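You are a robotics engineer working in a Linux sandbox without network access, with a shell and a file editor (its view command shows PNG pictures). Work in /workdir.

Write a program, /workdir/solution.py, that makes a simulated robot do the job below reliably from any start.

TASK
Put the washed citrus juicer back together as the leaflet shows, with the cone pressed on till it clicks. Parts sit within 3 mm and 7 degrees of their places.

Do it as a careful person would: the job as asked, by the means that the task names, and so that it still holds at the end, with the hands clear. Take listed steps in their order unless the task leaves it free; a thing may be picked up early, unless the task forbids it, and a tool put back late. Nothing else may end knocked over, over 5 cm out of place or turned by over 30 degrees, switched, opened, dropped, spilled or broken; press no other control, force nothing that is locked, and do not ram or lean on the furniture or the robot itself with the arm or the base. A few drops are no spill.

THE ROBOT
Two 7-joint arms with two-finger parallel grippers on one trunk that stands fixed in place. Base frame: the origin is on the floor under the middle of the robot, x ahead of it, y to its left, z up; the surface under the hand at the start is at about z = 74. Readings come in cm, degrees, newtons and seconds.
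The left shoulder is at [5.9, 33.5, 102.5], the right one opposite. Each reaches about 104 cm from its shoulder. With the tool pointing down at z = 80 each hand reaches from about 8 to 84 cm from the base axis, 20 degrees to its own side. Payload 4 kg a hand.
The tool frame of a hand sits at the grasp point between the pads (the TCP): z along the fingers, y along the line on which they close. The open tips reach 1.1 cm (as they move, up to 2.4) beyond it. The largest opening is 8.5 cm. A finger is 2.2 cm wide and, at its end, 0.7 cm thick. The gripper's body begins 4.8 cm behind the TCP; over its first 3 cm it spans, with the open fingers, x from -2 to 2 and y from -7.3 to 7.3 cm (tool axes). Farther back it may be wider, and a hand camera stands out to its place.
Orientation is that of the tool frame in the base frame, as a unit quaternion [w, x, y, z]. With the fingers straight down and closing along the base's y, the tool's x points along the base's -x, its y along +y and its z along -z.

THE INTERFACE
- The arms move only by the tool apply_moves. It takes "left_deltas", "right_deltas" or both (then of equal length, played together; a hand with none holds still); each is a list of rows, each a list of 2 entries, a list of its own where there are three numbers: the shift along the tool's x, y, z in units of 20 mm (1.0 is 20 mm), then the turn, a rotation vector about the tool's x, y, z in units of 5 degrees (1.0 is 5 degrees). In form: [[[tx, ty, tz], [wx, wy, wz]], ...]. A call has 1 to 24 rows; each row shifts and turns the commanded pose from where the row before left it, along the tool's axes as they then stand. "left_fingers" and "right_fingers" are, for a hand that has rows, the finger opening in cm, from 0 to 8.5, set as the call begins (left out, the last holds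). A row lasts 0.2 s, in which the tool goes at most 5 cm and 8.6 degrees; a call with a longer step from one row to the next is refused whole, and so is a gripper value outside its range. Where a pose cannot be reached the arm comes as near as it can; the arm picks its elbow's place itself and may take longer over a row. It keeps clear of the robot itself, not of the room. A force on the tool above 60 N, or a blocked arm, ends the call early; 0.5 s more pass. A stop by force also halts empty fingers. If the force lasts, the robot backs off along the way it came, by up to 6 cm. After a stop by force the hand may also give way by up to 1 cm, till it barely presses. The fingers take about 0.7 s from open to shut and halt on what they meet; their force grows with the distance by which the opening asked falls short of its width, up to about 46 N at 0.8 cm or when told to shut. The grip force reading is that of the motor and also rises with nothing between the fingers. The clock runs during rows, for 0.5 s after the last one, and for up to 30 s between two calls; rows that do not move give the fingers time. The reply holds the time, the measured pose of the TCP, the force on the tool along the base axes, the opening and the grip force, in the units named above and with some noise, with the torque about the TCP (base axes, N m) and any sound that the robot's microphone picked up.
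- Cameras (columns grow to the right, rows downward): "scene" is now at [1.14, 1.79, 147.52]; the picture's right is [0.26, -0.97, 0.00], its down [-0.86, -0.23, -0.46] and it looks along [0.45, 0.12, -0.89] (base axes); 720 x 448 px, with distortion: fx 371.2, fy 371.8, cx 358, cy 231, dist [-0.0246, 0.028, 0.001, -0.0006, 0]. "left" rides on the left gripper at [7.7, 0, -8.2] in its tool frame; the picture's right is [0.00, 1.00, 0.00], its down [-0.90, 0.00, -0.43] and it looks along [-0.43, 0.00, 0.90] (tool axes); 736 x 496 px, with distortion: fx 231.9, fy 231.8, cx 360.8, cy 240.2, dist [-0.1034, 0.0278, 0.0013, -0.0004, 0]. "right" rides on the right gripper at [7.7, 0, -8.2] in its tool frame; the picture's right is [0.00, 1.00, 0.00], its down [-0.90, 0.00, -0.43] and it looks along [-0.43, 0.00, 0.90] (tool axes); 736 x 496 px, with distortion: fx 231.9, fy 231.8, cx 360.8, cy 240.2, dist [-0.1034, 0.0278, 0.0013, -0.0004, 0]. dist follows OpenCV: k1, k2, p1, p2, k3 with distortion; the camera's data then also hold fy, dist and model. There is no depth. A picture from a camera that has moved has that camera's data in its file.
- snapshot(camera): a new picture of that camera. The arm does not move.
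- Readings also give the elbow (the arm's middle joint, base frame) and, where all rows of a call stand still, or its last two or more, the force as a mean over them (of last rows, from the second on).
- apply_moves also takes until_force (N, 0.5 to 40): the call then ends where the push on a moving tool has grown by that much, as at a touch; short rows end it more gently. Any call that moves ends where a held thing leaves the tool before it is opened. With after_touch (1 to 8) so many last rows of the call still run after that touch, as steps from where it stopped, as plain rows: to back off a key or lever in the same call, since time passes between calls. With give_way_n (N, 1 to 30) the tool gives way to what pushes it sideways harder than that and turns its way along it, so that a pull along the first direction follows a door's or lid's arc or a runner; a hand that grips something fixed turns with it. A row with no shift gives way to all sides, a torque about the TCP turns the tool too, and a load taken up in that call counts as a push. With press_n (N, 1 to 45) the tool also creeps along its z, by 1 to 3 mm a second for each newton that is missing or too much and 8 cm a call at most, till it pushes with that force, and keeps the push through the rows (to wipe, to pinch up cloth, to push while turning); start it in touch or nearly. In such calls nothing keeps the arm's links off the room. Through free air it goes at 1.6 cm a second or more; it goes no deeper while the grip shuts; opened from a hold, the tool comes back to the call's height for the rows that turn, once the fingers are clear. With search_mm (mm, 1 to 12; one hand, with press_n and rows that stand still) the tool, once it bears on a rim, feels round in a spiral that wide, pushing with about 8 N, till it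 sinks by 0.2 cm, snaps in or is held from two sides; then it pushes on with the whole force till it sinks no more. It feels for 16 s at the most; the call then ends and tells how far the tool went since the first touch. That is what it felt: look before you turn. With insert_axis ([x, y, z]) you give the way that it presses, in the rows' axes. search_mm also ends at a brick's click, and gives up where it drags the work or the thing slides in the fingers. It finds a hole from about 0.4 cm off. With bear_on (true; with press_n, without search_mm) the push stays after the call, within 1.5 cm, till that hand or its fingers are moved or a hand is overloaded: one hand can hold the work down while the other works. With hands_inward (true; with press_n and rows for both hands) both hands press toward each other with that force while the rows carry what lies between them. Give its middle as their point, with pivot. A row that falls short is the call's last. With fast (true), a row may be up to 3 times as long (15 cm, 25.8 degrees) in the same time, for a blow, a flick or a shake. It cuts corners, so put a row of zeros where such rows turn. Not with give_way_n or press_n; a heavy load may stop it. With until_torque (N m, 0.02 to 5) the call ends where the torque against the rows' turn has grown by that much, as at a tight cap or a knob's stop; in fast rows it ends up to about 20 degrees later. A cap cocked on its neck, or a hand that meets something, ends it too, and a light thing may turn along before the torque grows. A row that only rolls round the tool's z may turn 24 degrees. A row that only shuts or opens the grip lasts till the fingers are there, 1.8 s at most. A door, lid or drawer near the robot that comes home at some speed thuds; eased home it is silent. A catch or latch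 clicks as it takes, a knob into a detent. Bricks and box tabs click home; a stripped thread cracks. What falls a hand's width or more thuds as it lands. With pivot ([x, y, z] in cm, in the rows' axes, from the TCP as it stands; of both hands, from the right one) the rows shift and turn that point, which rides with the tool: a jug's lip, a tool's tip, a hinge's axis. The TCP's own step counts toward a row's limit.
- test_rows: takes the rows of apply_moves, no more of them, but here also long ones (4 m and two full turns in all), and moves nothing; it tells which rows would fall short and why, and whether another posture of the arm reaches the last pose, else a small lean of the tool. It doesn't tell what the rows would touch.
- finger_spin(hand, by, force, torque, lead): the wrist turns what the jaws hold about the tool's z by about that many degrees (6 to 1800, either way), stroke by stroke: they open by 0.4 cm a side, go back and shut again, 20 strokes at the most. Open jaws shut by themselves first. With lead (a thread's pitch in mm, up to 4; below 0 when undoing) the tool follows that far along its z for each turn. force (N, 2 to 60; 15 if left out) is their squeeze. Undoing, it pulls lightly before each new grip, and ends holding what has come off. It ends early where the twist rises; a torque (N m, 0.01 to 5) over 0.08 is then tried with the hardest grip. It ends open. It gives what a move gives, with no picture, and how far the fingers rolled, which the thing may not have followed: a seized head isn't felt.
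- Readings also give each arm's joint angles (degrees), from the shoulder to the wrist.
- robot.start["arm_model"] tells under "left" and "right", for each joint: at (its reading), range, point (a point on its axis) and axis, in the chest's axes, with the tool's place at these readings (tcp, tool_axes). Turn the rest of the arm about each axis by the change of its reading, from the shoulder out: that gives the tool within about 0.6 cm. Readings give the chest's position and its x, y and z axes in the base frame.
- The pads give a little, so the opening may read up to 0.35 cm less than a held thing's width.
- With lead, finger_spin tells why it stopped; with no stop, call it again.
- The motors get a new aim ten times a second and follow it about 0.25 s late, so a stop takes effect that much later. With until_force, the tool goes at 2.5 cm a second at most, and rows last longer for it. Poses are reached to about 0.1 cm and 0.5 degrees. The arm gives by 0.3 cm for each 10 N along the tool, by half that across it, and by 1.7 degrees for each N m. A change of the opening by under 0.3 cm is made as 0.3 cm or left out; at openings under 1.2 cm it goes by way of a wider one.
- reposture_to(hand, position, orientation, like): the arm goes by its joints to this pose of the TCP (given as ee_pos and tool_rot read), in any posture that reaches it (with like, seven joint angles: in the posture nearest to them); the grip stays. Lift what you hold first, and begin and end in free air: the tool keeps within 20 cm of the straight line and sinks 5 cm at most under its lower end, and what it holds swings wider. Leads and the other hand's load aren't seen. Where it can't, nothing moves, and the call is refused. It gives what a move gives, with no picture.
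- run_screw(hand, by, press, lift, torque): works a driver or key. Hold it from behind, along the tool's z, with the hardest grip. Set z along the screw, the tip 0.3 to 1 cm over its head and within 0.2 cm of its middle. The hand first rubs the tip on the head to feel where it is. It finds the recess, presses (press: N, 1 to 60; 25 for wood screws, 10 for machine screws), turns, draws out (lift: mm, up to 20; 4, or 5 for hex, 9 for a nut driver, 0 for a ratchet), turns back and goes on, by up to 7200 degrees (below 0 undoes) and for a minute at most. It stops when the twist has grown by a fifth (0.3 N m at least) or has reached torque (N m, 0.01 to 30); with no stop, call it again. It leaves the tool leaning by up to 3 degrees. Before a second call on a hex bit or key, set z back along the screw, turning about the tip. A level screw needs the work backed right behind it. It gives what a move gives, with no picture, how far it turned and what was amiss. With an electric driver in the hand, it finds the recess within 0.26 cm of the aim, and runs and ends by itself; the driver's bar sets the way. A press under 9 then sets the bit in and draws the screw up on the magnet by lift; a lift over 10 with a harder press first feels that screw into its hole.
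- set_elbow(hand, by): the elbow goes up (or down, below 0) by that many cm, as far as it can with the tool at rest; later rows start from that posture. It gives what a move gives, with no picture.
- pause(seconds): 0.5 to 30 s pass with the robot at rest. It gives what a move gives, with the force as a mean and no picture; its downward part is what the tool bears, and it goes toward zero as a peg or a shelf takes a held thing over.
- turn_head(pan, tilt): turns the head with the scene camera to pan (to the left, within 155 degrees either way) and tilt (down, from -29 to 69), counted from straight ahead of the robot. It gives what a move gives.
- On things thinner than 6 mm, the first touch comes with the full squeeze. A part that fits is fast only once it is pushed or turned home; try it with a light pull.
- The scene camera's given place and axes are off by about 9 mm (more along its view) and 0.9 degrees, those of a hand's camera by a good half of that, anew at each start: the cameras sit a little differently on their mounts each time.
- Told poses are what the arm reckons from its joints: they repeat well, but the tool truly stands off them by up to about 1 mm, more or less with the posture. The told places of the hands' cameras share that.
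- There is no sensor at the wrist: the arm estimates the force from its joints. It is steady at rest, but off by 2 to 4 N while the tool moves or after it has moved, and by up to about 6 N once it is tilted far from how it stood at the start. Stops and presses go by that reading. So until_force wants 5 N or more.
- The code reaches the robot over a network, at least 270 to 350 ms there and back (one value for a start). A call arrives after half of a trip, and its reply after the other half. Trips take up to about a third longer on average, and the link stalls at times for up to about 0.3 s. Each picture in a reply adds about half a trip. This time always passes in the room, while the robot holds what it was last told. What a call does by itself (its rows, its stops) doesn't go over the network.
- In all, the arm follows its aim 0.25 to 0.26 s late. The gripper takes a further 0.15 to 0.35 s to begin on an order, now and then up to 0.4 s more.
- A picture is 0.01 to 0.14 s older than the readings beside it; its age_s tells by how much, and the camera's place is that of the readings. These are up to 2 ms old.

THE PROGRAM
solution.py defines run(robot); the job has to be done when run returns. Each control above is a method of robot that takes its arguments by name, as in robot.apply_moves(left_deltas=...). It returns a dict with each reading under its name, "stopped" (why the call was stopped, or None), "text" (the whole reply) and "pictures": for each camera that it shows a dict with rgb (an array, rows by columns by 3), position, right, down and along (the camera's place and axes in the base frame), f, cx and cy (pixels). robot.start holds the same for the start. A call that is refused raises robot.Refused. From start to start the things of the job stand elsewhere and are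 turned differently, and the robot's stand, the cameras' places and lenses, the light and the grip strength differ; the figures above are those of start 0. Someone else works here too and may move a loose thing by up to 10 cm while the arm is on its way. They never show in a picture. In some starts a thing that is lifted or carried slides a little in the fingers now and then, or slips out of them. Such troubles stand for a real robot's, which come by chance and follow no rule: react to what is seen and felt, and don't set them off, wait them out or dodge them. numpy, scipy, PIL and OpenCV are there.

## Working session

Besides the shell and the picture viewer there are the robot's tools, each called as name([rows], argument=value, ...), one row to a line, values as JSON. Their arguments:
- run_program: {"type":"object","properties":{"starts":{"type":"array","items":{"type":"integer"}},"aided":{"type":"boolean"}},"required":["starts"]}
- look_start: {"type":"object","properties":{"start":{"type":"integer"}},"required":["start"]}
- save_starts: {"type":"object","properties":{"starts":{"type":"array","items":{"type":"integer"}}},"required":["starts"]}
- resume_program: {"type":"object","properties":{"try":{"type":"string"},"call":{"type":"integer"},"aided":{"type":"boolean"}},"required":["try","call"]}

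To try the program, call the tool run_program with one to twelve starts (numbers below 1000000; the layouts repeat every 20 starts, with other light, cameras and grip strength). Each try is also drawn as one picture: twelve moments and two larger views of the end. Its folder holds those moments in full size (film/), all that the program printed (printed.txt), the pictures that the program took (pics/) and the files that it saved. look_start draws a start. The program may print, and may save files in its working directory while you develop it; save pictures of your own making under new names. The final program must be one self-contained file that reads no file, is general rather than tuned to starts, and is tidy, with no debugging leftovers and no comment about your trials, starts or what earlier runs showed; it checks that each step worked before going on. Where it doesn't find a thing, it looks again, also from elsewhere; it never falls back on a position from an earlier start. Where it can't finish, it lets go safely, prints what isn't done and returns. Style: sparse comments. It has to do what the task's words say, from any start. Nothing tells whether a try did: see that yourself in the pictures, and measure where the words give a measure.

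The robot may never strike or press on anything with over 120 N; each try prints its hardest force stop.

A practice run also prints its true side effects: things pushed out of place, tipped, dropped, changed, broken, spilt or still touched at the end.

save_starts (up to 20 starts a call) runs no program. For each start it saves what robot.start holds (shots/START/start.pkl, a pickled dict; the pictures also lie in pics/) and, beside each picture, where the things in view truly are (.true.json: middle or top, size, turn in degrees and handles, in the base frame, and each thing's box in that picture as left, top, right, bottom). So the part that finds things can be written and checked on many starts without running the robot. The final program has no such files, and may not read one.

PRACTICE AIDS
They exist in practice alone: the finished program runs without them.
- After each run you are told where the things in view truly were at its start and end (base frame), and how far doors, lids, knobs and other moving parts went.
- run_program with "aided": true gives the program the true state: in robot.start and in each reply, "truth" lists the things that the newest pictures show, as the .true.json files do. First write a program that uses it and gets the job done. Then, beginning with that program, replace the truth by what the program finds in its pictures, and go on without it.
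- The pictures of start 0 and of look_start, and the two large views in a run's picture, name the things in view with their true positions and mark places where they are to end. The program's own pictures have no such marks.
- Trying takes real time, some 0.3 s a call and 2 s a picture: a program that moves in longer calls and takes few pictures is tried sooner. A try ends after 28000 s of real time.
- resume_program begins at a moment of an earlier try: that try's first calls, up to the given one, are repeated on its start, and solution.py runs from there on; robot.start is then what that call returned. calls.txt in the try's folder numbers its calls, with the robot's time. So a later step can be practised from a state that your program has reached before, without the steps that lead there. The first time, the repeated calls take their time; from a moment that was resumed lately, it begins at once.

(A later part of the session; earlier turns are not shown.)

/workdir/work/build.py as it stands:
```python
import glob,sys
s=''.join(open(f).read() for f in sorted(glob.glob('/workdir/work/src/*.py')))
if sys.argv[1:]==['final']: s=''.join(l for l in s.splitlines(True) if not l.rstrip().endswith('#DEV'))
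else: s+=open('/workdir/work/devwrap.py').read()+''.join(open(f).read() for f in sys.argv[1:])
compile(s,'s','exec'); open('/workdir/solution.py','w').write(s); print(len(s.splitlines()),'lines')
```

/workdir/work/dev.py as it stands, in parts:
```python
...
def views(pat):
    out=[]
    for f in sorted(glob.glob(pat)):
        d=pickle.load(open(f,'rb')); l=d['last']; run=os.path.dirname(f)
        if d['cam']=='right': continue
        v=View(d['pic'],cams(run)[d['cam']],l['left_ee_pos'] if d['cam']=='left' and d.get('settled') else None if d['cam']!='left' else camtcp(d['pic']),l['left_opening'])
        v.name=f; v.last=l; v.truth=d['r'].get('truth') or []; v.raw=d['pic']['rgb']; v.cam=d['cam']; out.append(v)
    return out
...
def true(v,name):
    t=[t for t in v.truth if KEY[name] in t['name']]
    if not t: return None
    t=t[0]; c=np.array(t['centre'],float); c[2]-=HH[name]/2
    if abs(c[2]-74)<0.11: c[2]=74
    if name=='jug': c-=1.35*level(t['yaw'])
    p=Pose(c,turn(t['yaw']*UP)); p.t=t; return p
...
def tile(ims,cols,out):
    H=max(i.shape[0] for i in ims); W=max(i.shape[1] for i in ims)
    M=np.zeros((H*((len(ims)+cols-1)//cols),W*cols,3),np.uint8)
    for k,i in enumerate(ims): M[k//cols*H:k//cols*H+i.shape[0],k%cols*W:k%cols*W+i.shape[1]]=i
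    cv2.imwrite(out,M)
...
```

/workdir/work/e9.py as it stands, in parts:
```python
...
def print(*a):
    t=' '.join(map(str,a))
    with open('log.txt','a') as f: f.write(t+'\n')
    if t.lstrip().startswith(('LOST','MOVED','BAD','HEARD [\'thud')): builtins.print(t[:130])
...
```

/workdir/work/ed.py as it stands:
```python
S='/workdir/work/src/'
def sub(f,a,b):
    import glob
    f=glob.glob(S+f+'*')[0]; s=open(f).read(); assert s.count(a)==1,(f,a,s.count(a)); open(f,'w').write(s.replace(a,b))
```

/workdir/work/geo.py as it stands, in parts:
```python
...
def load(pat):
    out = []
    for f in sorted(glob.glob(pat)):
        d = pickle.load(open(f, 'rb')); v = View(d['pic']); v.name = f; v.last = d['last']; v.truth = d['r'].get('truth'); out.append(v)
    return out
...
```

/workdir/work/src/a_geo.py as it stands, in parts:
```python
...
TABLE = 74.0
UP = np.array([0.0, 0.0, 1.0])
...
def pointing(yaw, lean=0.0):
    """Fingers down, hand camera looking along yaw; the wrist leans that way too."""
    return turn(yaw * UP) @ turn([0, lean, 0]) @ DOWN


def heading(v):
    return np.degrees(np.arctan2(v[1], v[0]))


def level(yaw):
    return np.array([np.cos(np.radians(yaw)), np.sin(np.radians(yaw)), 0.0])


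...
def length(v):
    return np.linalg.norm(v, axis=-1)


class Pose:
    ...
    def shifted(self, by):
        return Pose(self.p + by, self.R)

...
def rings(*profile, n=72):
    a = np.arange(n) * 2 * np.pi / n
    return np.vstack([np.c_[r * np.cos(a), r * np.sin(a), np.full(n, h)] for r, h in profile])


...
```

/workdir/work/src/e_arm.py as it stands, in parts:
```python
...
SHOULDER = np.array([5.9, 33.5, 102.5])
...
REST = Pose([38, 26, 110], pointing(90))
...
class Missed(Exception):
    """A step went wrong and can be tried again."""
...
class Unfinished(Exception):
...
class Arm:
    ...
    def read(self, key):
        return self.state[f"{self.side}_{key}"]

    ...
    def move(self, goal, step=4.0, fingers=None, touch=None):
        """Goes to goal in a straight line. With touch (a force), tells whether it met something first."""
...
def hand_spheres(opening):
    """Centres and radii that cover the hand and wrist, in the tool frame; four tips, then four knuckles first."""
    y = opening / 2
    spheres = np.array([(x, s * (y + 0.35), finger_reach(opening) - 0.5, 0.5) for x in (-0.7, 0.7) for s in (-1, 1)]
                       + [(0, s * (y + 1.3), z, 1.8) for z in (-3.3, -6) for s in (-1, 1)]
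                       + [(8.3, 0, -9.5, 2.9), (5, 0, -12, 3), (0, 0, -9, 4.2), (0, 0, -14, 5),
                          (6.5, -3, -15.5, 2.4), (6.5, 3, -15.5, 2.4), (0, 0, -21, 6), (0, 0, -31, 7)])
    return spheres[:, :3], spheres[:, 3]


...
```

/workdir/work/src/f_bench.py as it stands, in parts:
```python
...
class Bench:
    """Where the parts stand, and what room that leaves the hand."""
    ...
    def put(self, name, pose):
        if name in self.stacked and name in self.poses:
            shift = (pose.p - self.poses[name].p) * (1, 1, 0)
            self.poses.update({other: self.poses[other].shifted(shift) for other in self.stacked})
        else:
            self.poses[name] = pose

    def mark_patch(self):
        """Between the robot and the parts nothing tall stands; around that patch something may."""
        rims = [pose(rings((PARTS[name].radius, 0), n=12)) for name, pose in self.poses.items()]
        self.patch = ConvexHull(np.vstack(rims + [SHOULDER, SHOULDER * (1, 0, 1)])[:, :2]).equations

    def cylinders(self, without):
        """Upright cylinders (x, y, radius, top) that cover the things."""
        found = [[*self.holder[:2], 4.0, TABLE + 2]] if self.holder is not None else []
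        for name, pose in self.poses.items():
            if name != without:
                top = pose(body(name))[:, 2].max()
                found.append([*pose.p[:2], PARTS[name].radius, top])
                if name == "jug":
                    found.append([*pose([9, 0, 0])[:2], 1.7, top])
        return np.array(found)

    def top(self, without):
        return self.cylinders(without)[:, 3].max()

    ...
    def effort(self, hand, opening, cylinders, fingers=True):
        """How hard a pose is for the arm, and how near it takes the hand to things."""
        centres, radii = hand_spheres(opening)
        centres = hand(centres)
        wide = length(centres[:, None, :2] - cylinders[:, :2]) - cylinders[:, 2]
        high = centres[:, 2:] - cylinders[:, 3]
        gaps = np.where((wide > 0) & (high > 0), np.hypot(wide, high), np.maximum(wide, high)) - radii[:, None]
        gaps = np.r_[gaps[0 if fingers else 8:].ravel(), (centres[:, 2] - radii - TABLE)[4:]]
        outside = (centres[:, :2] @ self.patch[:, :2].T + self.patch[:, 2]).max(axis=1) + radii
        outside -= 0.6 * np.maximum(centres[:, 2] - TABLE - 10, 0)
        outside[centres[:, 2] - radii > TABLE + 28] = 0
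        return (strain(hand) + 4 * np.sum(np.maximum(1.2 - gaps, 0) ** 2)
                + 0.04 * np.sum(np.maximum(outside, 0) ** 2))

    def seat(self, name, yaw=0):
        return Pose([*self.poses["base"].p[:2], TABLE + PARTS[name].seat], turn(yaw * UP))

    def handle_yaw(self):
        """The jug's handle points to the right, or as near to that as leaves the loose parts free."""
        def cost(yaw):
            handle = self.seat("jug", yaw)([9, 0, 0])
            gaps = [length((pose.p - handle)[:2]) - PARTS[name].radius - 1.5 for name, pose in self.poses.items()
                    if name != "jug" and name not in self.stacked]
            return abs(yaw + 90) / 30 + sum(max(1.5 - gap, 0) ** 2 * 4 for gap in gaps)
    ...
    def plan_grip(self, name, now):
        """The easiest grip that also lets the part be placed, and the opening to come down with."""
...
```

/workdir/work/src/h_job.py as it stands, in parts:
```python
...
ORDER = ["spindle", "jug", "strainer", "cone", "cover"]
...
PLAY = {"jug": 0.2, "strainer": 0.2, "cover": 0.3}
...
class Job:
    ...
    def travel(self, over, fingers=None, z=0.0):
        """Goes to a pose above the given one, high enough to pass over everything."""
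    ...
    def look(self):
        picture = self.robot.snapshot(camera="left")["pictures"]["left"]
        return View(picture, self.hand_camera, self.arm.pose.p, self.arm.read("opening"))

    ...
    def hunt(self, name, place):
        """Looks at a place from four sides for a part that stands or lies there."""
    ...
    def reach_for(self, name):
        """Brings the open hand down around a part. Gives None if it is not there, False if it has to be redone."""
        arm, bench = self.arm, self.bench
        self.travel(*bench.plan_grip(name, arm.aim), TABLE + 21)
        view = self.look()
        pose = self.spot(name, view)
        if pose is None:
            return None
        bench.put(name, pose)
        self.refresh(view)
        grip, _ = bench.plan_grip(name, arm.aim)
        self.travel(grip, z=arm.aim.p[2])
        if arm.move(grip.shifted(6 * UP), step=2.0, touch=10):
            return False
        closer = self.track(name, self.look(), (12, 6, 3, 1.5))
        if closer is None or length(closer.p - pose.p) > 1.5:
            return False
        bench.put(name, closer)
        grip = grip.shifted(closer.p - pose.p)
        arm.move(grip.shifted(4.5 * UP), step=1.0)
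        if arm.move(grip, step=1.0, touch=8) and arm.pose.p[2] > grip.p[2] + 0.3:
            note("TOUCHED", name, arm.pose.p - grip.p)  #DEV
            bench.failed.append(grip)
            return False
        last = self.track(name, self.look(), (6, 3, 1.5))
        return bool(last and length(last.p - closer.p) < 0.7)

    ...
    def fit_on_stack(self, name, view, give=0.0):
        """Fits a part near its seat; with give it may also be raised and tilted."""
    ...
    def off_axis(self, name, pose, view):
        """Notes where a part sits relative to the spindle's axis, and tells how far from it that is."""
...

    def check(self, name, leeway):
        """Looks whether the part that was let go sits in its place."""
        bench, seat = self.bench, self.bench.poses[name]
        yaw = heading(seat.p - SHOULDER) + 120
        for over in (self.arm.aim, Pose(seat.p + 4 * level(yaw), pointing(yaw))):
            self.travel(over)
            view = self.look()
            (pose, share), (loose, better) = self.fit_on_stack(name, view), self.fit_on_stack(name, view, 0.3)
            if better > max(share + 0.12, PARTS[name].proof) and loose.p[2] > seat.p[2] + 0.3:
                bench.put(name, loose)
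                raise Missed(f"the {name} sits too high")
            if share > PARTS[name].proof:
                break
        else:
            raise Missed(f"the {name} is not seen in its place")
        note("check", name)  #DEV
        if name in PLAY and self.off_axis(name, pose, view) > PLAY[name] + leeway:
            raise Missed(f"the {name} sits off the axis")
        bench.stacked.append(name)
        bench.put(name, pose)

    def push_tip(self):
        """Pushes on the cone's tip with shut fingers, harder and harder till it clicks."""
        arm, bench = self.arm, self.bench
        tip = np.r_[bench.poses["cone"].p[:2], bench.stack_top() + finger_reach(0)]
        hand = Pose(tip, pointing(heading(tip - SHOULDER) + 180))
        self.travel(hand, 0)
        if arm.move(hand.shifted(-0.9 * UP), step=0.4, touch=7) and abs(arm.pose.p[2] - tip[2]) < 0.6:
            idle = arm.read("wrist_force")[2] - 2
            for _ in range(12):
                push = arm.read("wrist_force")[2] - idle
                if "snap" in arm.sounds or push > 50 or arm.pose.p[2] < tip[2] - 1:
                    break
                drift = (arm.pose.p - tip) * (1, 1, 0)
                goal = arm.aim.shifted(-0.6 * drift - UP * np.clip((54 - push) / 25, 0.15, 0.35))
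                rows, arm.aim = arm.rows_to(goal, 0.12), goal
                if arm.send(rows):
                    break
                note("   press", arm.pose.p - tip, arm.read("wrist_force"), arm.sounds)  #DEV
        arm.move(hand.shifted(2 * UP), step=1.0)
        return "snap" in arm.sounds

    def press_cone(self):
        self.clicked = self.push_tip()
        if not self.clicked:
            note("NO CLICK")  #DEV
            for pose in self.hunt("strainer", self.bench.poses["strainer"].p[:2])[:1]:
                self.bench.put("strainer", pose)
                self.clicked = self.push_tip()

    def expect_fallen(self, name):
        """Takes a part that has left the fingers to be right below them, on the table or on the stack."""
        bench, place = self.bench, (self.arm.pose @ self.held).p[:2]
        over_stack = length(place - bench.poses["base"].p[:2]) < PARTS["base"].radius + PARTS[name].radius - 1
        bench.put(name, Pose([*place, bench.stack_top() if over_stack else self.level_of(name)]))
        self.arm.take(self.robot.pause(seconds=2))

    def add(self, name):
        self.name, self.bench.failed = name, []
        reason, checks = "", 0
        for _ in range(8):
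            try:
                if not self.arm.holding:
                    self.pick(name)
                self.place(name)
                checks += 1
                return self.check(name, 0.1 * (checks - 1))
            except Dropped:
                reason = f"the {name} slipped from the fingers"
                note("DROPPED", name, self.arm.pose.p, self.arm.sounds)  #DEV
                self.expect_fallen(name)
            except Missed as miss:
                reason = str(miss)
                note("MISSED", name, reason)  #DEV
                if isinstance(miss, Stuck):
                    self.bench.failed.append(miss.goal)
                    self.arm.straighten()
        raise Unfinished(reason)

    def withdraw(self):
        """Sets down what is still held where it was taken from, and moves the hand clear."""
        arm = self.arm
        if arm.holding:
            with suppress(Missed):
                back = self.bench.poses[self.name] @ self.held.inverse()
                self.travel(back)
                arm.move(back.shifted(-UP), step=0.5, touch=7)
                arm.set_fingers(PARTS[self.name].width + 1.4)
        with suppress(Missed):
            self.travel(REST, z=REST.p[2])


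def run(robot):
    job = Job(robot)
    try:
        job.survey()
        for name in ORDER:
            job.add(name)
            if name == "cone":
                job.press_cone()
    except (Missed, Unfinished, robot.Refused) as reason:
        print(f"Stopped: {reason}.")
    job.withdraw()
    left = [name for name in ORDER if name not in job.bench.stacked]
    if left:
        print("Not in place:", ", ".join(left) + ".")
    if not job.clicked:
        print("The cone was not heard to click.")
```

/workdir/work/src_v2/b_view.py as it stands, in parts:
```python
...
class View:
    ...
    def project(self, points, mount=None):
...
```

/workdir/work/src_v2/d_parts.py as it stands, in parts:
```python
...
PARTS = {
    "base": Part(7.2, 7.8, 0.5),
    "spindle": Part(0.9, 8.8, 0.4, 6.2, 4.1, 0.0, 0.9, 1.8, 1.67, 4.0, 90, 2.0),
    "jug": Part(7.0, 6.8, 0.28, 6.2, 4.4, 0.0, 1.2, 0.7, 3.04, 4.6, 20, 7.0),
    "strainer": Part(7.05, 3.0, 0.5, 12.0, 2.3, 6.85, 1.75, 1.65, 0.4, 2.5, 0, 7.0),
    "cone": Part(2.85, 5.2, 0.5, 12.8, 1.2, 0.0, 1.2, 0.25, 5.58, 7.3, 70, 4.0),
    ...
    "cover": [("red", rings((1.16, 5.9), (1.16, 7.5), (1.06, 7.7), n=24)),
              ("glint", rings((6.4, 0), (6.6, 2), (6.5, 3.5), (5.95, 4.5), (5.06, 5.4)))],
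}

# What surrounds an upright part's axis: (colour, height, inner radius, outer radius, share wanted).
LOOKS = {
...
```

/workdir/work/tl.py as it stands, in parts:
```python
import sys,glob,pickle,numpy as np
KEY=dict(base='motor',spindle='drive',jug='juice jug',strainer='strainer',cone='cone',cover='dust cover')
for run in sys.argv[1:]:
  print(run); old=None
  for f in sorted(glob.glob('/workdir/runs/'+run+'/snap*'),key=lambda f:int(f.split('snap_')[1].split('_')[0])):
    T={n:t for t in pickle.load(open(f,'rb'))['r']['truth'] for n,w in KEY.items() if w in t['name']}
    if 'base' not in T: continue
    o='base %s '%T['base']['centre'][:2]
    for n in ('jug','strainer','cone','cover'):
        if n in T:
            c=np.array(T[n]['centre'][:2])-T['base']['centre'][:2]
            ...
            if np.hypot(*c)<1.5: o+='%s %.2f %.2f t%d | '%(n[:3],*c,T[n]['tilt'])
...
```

View /tmp/a.png

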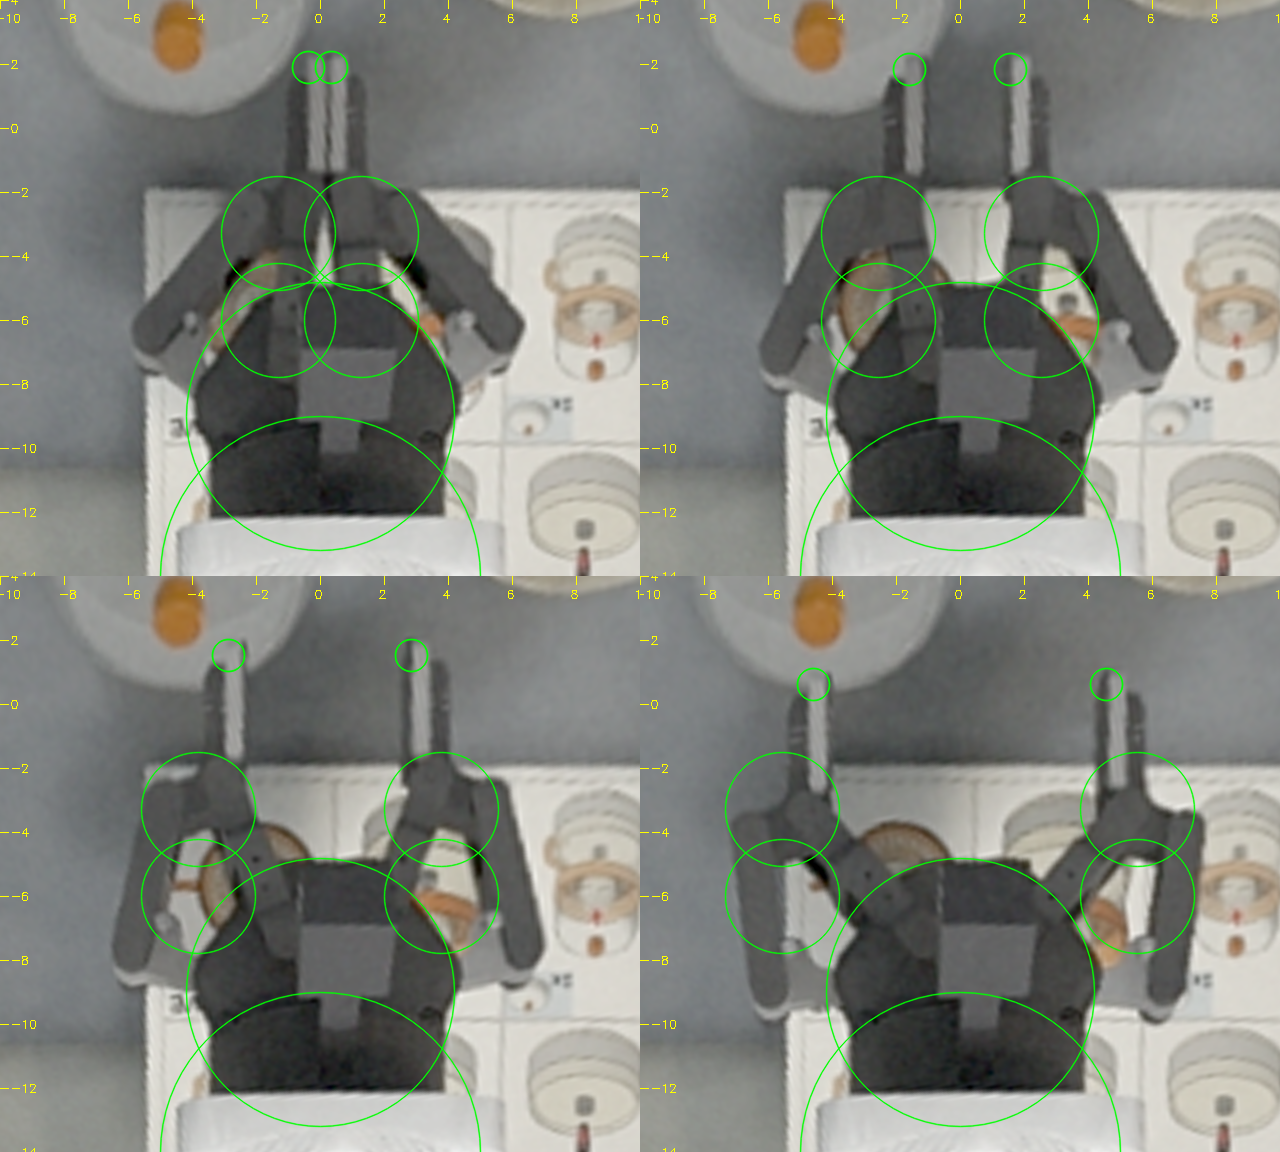

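```bash
cd /workdir && python - <<'EOF'
exec(open('/workdir/work/dev.py').read())
ims=[]
for f in ['runs/021_start61/snap_1[0-2]_reach*','runs/021_start68/snap_11_reach*','runs/021_start70/snap_11_reach*']:
    v=views(f)[0]; t=true(v,'jug'); s=28
    x,y=np.mgrid[-11:11:1/s,-11:11:1/s]
    uv=v.project(t(np.stack([y,-x,0*y+6.8],-1))).astype(np.float32)
    im=cv2.remap(np.asarray(v.raw)[...,::-1].copy(),uv,None,cv2.INTER_CUBIC).astype(np.float32)
    g=np.median(im); im=np.clip((im-g)*3+128,0,255).astype(np.uint8)
    for r in (7.8,): cv2.circle(im,(11*s,11*s),int(r*s),(0,255,0),1)
    ims.append(im); print(t.t)
tile(ims,3,'/tmp/a.png')
EOF
```

```text
{'name': 'juice jug', 'centre': [30.4, -15.1, 77.4], 'size': [18.9, 13.5, 6.8], 'yaw': -100.0, 'tilt': 0, 'foot_top_z': [74.0, 80.8]}
{'name': 'juice jug', 'centre': [34.2, -7.5, 77.4], 'size': [18.9, 13.5, 6.8], 'yaw': -80.0, 'tilt': 0, 'foot_top_z': [74.0, 80.8]}
{'name': 'juice jug', 'centre': [36.8, -2.6, 77.4], 'size': [18.9, 13.5, 6.8], 'yaw': -111.0, 'tilt': 0, 'foot_top_z': [74.0, 80.8]}
```

View /tmp/a.png

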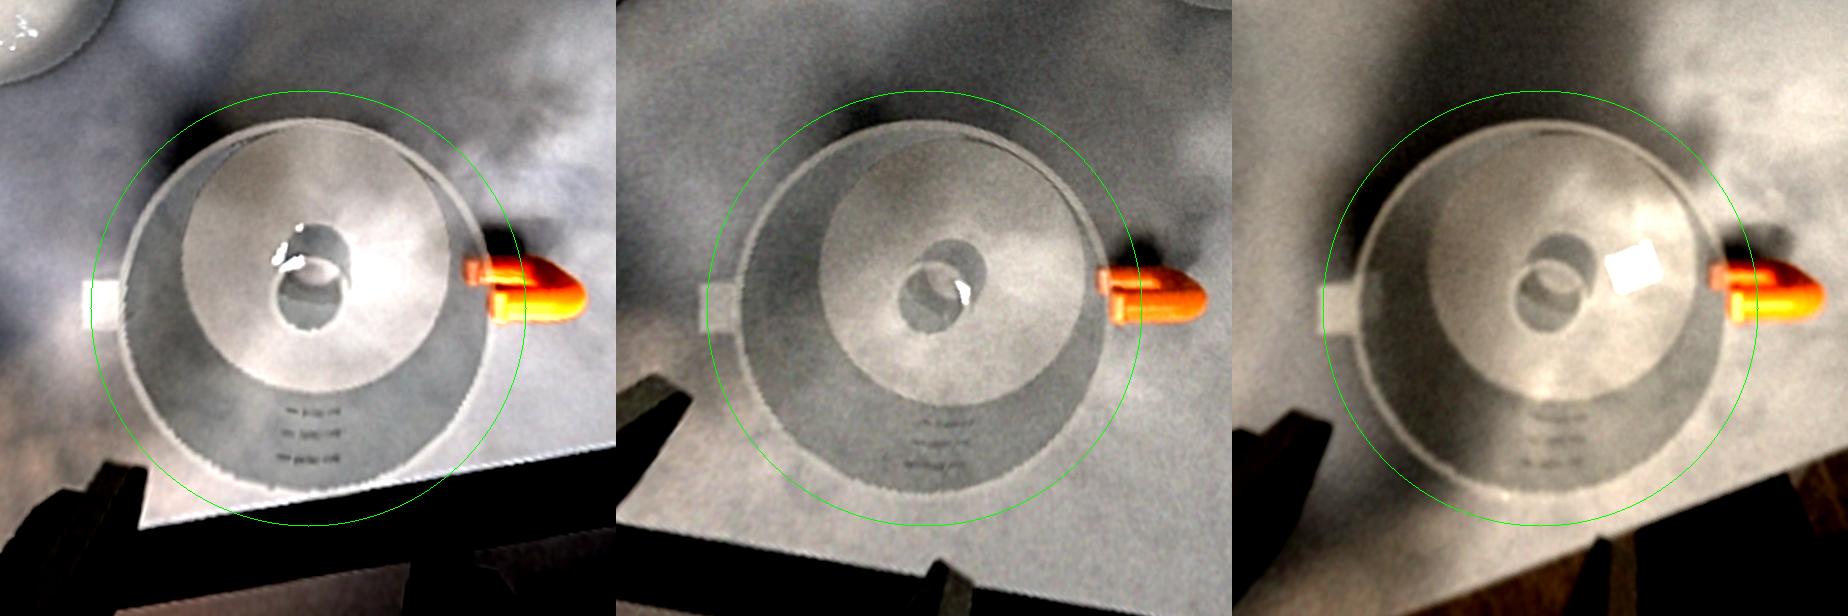

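```bash
cd /workdir && cat > /tmp/e6.py <<'EOF'
exec(open('/workdir/work/ed.py').read())
sub('e','''    """Centres and radii that cover the hand and wrist, in the tool frame; four tips, then four knuckles first."""
    y = opening / 2
''','''    """Centres and radii that cover the hand and wrist, in the tool frame; four tips, then two knuckles first."""
    y = opening / 2
    links = np.linspace((y + 1.7, -3.2 - 0.2 * y), (4.8 + 0.2 * y, -6.5 - 0.55 * y), 3)
''')
sub('e','''[(0, s * (y + 1.3), z, 1.8) for z in (-3.3, -6) for s in (-1, 1)]''','''[(0, s * side, z, 1.6) for side, z in links for s in (-1, 1)]''')
sub('f','gaps[0 if fingers else 8:]','gaps[0 if fingers else 6:]')
sub('f','''                    found.append([*pose([9, 0, 0])[:2], 1.7, top])''','''                    found += [[*pose(point)[:2], 1.6, top] for point in HANDLE_AND_SPOUT]''')
sub('f','''            handle = self.seat("jug", yaw)([9, 0, 0])
            gaps = [length((pose.p - handle)[:2]) - PARTS[name].radius - 1.5 for name, pose in self.poses.items()
                    if name != "jug" and name not in self.stacked]''','''            gaps = [length((pose.p - point)[:2]) - PARTS[name].radius - 1.5
                    for point in self.seat("jug", yaw)(HANDLE_AND_SPOUT)
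                    for name, pose in self.poses.items() if name != "jug" and name not in self.stacked]''')
sub('d','''# What surrounds an upright''','''HANDLE_AND_SPOUT = [(9.0, 0, 0), (-6.8, 0, 0)]

# What surrounds an upright''')
sub('d','''rings((6.4, 0), (6.6, 2), (6.5, 3.5), (5.95, 4.5), (5.06, 5.4)))],
}

HANDLE''','''rings((6.4, 0), (6.6, 2), (6.5, 3.5), (5.95, 4.5), (5.06, 5.4)))],
}
HANDLE''')
sub('h','''        arm.move(grip.shifted(4.5 * UP), step=1.0)
        if arm.move(grip, step=1.0, touch=8) and arm.pose.p[2] > grip.p[2] + 0.3:''','''        touched = any(arm.move(grip.shifted(height * UP), step=1.0, touch=8) for height in (4.5, 0))
        if touched and arm.pose.p[2] > grip.p[2] + 0.6:''')
EOF
python /tmp/e6.py && cat > work/t32.py <<'EOF'
# offline: clearance of the planned grips in all 20 layouts
exec(open('/workdir/work/dev.py').read())
def note(*a): LAST[:]=a
LAST=[]
for run in sorted(glob.glob('runs/021*'))+[f'runs/017_start{k}' for k in (19,)]+[r for k in range(12,19) for r in glob.glob(f'runs/01[2-6]_start{k}')[-1:]]:
    T={}
    for f in sorted(glob.glob(run+'/snap*'))[:5]:
        for t in pickle.load(open(f,'rb'))['r'].get('truth') or []: T.setdefault(t['name'],t)
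    class v: truth=list(T.values())
    b=Bench()
    for n in PARTS: b.poses[n]=true(v,n)
    b.mark_patch(); now=REST; o=[]
    for n in ORDER:
        g,op=b.plan_grip(n,now); cyl=b.cylinders(n); c,r=hand_spheres(op); c=g(c)
        wide=length(c[:,None,:2]-cyl[:,:2])-cyl[:,2]; high=c[:,2:]-cyl[:,3]
        gap=(np.where((wide>0)&(high>0),np.hypot(wide,high),np.maximum(wide,high))-r[:,None]).min()
        o.append('%s c%.1f g%.1f l%d'%(n[:3],LAST[2],gap,180-g.tilt+.5))
        if n=='spindle': b.holder=b.poses[n].p
        y=b.handle_yaw() if n=='jug' else 0
        if n=='jug': o[-1]+=' y%d'%y
        b.poses[n]=b.seat(n,y); b.stacked.append(n); now=g
    print(run[9:],' | '.join(o))
EOF
python work/t32.py
```

```text
start60 spi c1.0 g1.4 l20 | jug c0.2 g10.5 l0 y-90 | str c0.6 g1.9 l0 | con c1.8 g14.8 l20 | cov c0.2 g4.5 l0
start61 spi c1.6 g5.4 l20 | jug c0.1 g9.6 l0 y-90 | str c0.1 g1.1 l0 | con c1.8 g3.7 l20 | cov c0.0 g8.1 l0
start62 spi c3.2 g5.9 l20 | jug c0.2 g7.3 l0 y-90 | str c0.1 g2.7 l0 | con c0.9 g6.1 l20 | cov c0.1 g11.6 l0
start63 spi c0.3 g3.7 l10 | jug c0.3 g6.6 l0 y-90 | str c0.2 g4.9 l0 | con c0.3 g6.2 l10 | cov c0.2 g8.5 l0
start64 spi c1.1 g6.3 l20 | jug c0.4 g7.0 l0 y-90 | str c0.1 g7.5 l0 | con c4.3 g6.9 l20 | cov c0.3 g18.3 l0
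start65 spi c0.1 g4.2 l0 | jug c0.3 g11.0 l0 y-90 | str c0.1 g3.1 l0 | con c1.6 g3.6 l20 | cov c0.3 g11.2 l10
start66 spi c0.9 g8.1 l20 | jug c0.1 g7.9 l0 y-90 | str c0.1 g1.6 l0 | con c4.0 g5.4 l20 | cov c0.1 g8.6 l0
start67 spi c0.9 g6.9 l20 | jug c0.3 g11.6 l0 y-90 | str c0.1 g4.9 l0 | con c4.6 g16.0 l20 | cov c0.1 g10.7 l0
start68 spi c0.3 g2.6 l10 | jug c0.1 g7.8 l0 y-90 | str c0.1 g4.1 l0 | con c0.3 g1.3 l10 | cov c0.3 g17.6 l10
start69 spi c0.3 g2.6 l10 | jug c0.4 g5.1 l0 y-90 | str c2.8 g7.1 l0 | con c0.9 g2.1 l10 | cov c0.0 g5.5 l0
start70 spi c0.3 g3.3 l10 | jug c0.1 g8.7 l0 y-90 | str c0.3 g2.9 l0 | con c1.0 g3.7 l20 | cov c0.3 g15.1 l10
start71 spi c0.3 g3.4 l10 | jug c0.1 g13.1 l0 y-90 | str c0.1 g5.0 l0 | con c0.2 g7.2 l0 | cov c0.1 g7.2 l0
start19 spi c0.6 g2.7 l10 | jug c0.1 g5.8 l0 y-90 | str c0.1 g5.3 l0 | con c0.0 g6.2 l0 | cov c0.0 g3.5 l0
start12 spi c0.2 g6.0 l0 | jug c0.1 g8.0 l0 y-90 | str c0.1 g5.9 l0 | con c0.2 g3.4 l0 | cov c0.3 g9.2 l10
start13 spi c0.9 g1.4 l20 | jug c0.1 g7.9 l0 y-90 | str c0.1 g5.4 l0 | con c2.8 g4.6 l20 | cov c0.1 g14.8 l0
start14 spi c0.9 g3.3 l20 | jug c0.1 g8.0 l0 y-90 | str c0.1 g1.9 l0 | con c0.4 g1.1 l0 | cov c0.4 g9.4 l10
start15 spi c0.9 g2.6 l20 | jug c0.1 g8.3 l0 y-90 | str c0.1 g7.0 l0 | con c1.0 g1.8 l20 | cov c0.3 g14.4 l10
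start16 spi c1.0 g4.1 l20 | jug c0.3 g7.1 l0 y-90 | str c0.0 g2.8 l0 | con c4.0 g3.6 l20 | cov c0.1 g6.5 l0
start17 spi c1.0 g3.0 l20 | jug c0.1 g6.2 l0 y-90 | str c0.1 g2.0 l0 | con c0.9 g1.8 l20 | cov c0.0 g10.5 l0
start18 spi c0.4 g9.2 l10 | jug c0.1 g9.3 l0 y-90 | str c0.3 g1.5 l0 | con c0.8 g8.7 l10 | cov c0.9 g14.2 l20
```

```bash
cd /workdir && grep -E " off |MISSED|sink|held jug|stack base" runs/026_start45/log.txt | sed -n '3,30p' | cut -c1-150; python work/tl.py 026_start45 | head -20; grep -B7 -A7 "MISSED" runs/021_start60/log.txt | grep -E " off |sink|held|stack" | cut -c1-150;  python work/tl.py 021_start60; python work/t22.py '021*' | grep -E "final|aim"
```

```text
 35 243.7    held jug 0.68 e[-0.01 0.01 0.04]t0.8/1 0.69 e[-0.01 0.01 0.04]t0.8/1 prior e[0.02 0.02 0.05]t0.3/1
 35 243.7    stack base 1.00 e[0.07 -0.02 0.00]t0.0/0 shift [0.01 0.02 0.00]
 35 259.8    sink True 0.01 [0.03 -0.04] [-0.50 0.40 0.10]
 36 264.0    off jug [-0.30 0.03]
 36 264.0 MISSED jug the jug sits off the axis
 40 282.0    held jug 0.70 e[0.05 0.01 0.07]t0.2/0 0.70 e[0.05 0.01 0.07]t0.2/0 prior e[-0.15 0.11 0.08]t0.1/0
 40 282.0    stack base 1.00 e[0.08 -0.05 0.00]t0.0/0 shift [-0.02 0.03 0.00]
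 40 298.1    sink True 0.03 [-0.01 -0.09] [-0.30 1.70 -1.30]
 41 302.3    off jug [-0.35 -0.00]
 41 302.3 MISSED jug the jug sits off the axis
 45 320.8    held jug 0.70 e[0.02 -0.00 0.03]t0.3/0 0.71 e[0.02 -0.00 0.03]t0.3/0 prior e[-0.24 0.07 0.01]t0.2/0
 45 320.8    stack base 1.00 e[0.05 -0.01 0.00]t0.0/0 shift [-0.06 0.05 0.00]
 45 337.0    sink True -0.00 [0.01 0.04] [-1.50 0.60 1.70]
 46 341.2    off jug [-0.33 0.15]
 50 365.4    stack base 0.61 e[0.03 -0.03 0.00]t0.0/0 shift [-0.04 0.05 0.00]
 50 378.6    sink True -0.17 [0.08 0.03] [0.40 1.00 0.90]
 52 384.4    off strainer [0.07 0.04]
 56 417.3    sink True 0.14 [0.09 0.02] [-1.60 2.30 1.00]
 61 469.8    sink True -0.08 [0.07 0.00] [-1.10 0.80 2.30]
 62 474.1    off cover [-0.09 -0.06]
026_start45
  22_line_up base [44.6, 8.4] 
  36_check base [44.6, 8.4] jug 0.10 -0.05 t0 | 
  40_line_up base [44.6, 8.4] 
  41_check base [44.6, 8.4] jug 0.10 -0.15 t0 | 
  45_line_up base [44.6, 8.4] 
  46_check base [44.6, 8.4] jug 0.12 0.05 t0 | 
  52_check base [44.6, 8.4] jug 0.12 0.05 t0 | str 0.10 0.00 t0 | 
  57_check base [44.6, 8.4] jug 0.12 0.05 t0 | str 0.10 0.00 t0 | con 0.00 0.00 t0 | 
  62_check base [44.6, 8.4] jug 0.12 0.05 t0 | str 0.00 -0.10 t0 | con 0.00 0.00 t0 | cov 0.00 -0.10 t0 | 
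 26 190.4    held strainer 0.81 e[-0.02 0.04 0.03]t0.2/1 0.82 e[-0.02 0.05 0.02]t0.3/1 prior e[0.01 0.06 0.04]t0.0/1
 26 190.4    stack base 0.61 e[-0.10 -0.05 -0.01]t0.0/0 shift [-0.10 -0.07 -0.01]
 26 204.0    sink True -0.05 [0.00 -0.05] [0.50 -1.00 2.00]
 27 208.2    on stack strainer 0.80 e[-0.03 -0.01 0.00]t0.0/0
 27 208.2    on stack spindle 0.56 e[-0.09 0.05 0.00]t0.0/0
 27 208.2    off strainer [-0.13 -0.16]
 27 208.2 MISSED strainer the strainer sits off the axis
021_start60
  16_line_up base [46.3, 17.5] 
  22_check base [46.3, 17.5] jug -0.00 0.05 t0 | 
  27_check base [46.3, 17.5] jug -0.00 -0.05 t0 | str -0.10 -0.10 t0 | 
  31_line_up base [46.3, 17.5] jug -0.00 -0.05 t0 | 
  32_check base [46.3, 17.5] jug -0.00 -0.05 t0 | str 0.00 -0.10 t0 | 
  37_check base [46.3, 17.5] jug -0.00 -0.05 t0 | str 0.00 -0.10 t0 | con 0.10 0.00 t0 | 
  42_check base [46.3, 17.5] jug -0.00 -0.05 t0 | str 0.00 0.00 t0 | con 0.10 0.00 t0 | cov 0.00 -0.10 t0 | 
spindle  aim    n=12 fwd/left mean [ 0.02 -0.04] sd [0.13 0.05]  x/y mean [-0.03  0.03] sd [0.12 0.08]
spindle  final  n=12 fwd/left mean [-0.01  0.02] sd [0.06 0.05]  x/y mean [ 0.03 -0.02] sd [0.05 0.06]
jug      aim    n=12 fwd/left mean [0.03 0.02] sd [0.06 0.06]  x/y mean [-0.04 -0.02] sd [0.07 0.05]
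jug      final  n=12 fwd/left mean [0.01 0.02] sd [0.04 0.07]  x/y mean [ 0.01 -0.  ] sd [0.05 0.06]
strainer aim    n=13 fwd/left mean [0.02 0.01] sd [0.05 0.05]  x/y mean [-0.02  0.02] sd [0.05 0.05]
strainer final  n=13 fwd/left mean [-0.01  0.03] sd [0.06 0.07]  x/y mean [ 0.   -0.05] sd [0.06 0.06]
cone     aim    n=11 fwd/left mean [ 0.02 -0.03] sd [0.04 0.07]  x/y mean [0.01 0.04] sd [0.04 0.06]
cone     final  n=11 fwd/left mean [-0.03 -0.  ] sd [0.05 0.05]  x/y mean [ 0.04 -0.03] sd [0.05 0.04]
cover    aim    n=11 fwd/left mean [-0.03  0.03] sd [0.04 0.06]  x/y mean [ 0.01 -0.04] sd [0.05 0.06]
cover    final  n=11 fwd/left mean [-0.05 -0.  ] sd [0.08 0.1 ]  x/y mean [ 0.05 -0.02] sd [0.07 0.11]
```

```bash
cd /workdir && cat > /tmp/e7.py <<'EOF'
exec(open('/workdir/work/ed.py').read())
s=open(S+'h_job.py').read()
a=s.index('    def check(self'); b=s.index('    def push_tip')
s=s[:a]+'''    def check(self, name, leeway):
        """Looks whether the part that was let go sits in its place, if in doubt also from aside."""
        bench, seat, proof = self.bench, self.bench.poses[name], PARTS[name].proof
        yaw = heading(seat.p - SHOULDER) + 120
        for over in (self.arm.aim, Pose(seat.p + 4 * level(yaw), pointing(yaw))):
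            self.travel(over)
            view = self.look()
            (pose, share), (loose, better) = self.fit_on_stack(name, view), self.fit_on_stack(name, view, 0.3)
            if better > max(share + 0.12, proof) and loose.p[2] > seat.p[2] + 0.3 + leeway:
                bench.put(name, loose)
                raise Missed(f"the {name} sits too high")
            if share > proof and (name not in PLAY or self.off_axis(name, pose, view) < PLAY[name] + leeway):
                note("check", name)  #DEV
                bench.stacked.append(name)
                bench.put(name, pose)
                return
            note("DOUBT", name)  #DEV
        raise Missed(f"the {name} is not seen in its place")

'''+s[b:]
a=s.index('    def press_cone'); b=s.index('    def expect_fallen')
s=s[:a]+'''    def press_cone(self):
        self.clicked = self.push_tip()
        if not self.clicked:
            note("NO CLICK")  #DEV
            for pose in self.hunt("strainer", self.bench.poses["strainer"].p[:2]):
                self.bench.put("strainer", pose)
            self.clicked = self.push_tip()
        if not self.clicked:
            raise Unfinished("the cone did not click")

'''+s[b:]
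open(S+'h_job.py','w').write(s)
sub('h','''        reason, checks = "", 0
''','''        reason, leeway = "", 0.0
''')
sub('h','''                checks += 1
                return self.check(name, 0.1 * (checks - 1))
''','''                return self.check(name, leeway)
''')
sub('h','''                reason = str(miss)
''','''                reason, leeway = str(miss), 0.1
''')
sub('h','''            with suppress(Missed):
                back =''','''            with suppress(Missed, self.robot.Refused):
                back =''')
sub('h','''        with suppress(Missed):
            self.travel(REST''','''        with suppress(Missed, self.robot.Refused):
            self.travel(REST''')
sub('h','''        print("The cone was not heard to click.")''','''        print("The cone is not pressed home.")''')
sub('f','''        return self.cylinders(without)[:, 3].max()''','''        return max((top for *_, top in self.cylinders(without)), default=TABLE + 10)''')
EOF
python /tmp/e7.py && cat > work/x4.py <<'EOF'

_check = Job.check
def check(job, name, leeway):
    _check(job, name, leeway)
    if name in PLAY:
        import copy
        keep = dict(job.bench.poses); seat = keep[name]; yaw = heading(seat.p - SHOULDER) + 120
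        job.travel(Pose(seat.p + 4 * level(yaw), pointing(yaw))); view = job.look()
        pose, share = job.fit_on_stack(name, view); loose, better = job.fit_on_stack(name, view, 0.3)
        c, s2 = job.fit_on_stack('cone' if name == 'cover' else 'spindle', view)
        note('   aside', name, share, better, loose.p[2] - seat.p[2], s2, (pose.p - c.p)[:2])
        job.bench.poses = keep
Job.check = check
EOF
python work/build.py work/x4.py
```

```text
1274 lines
```

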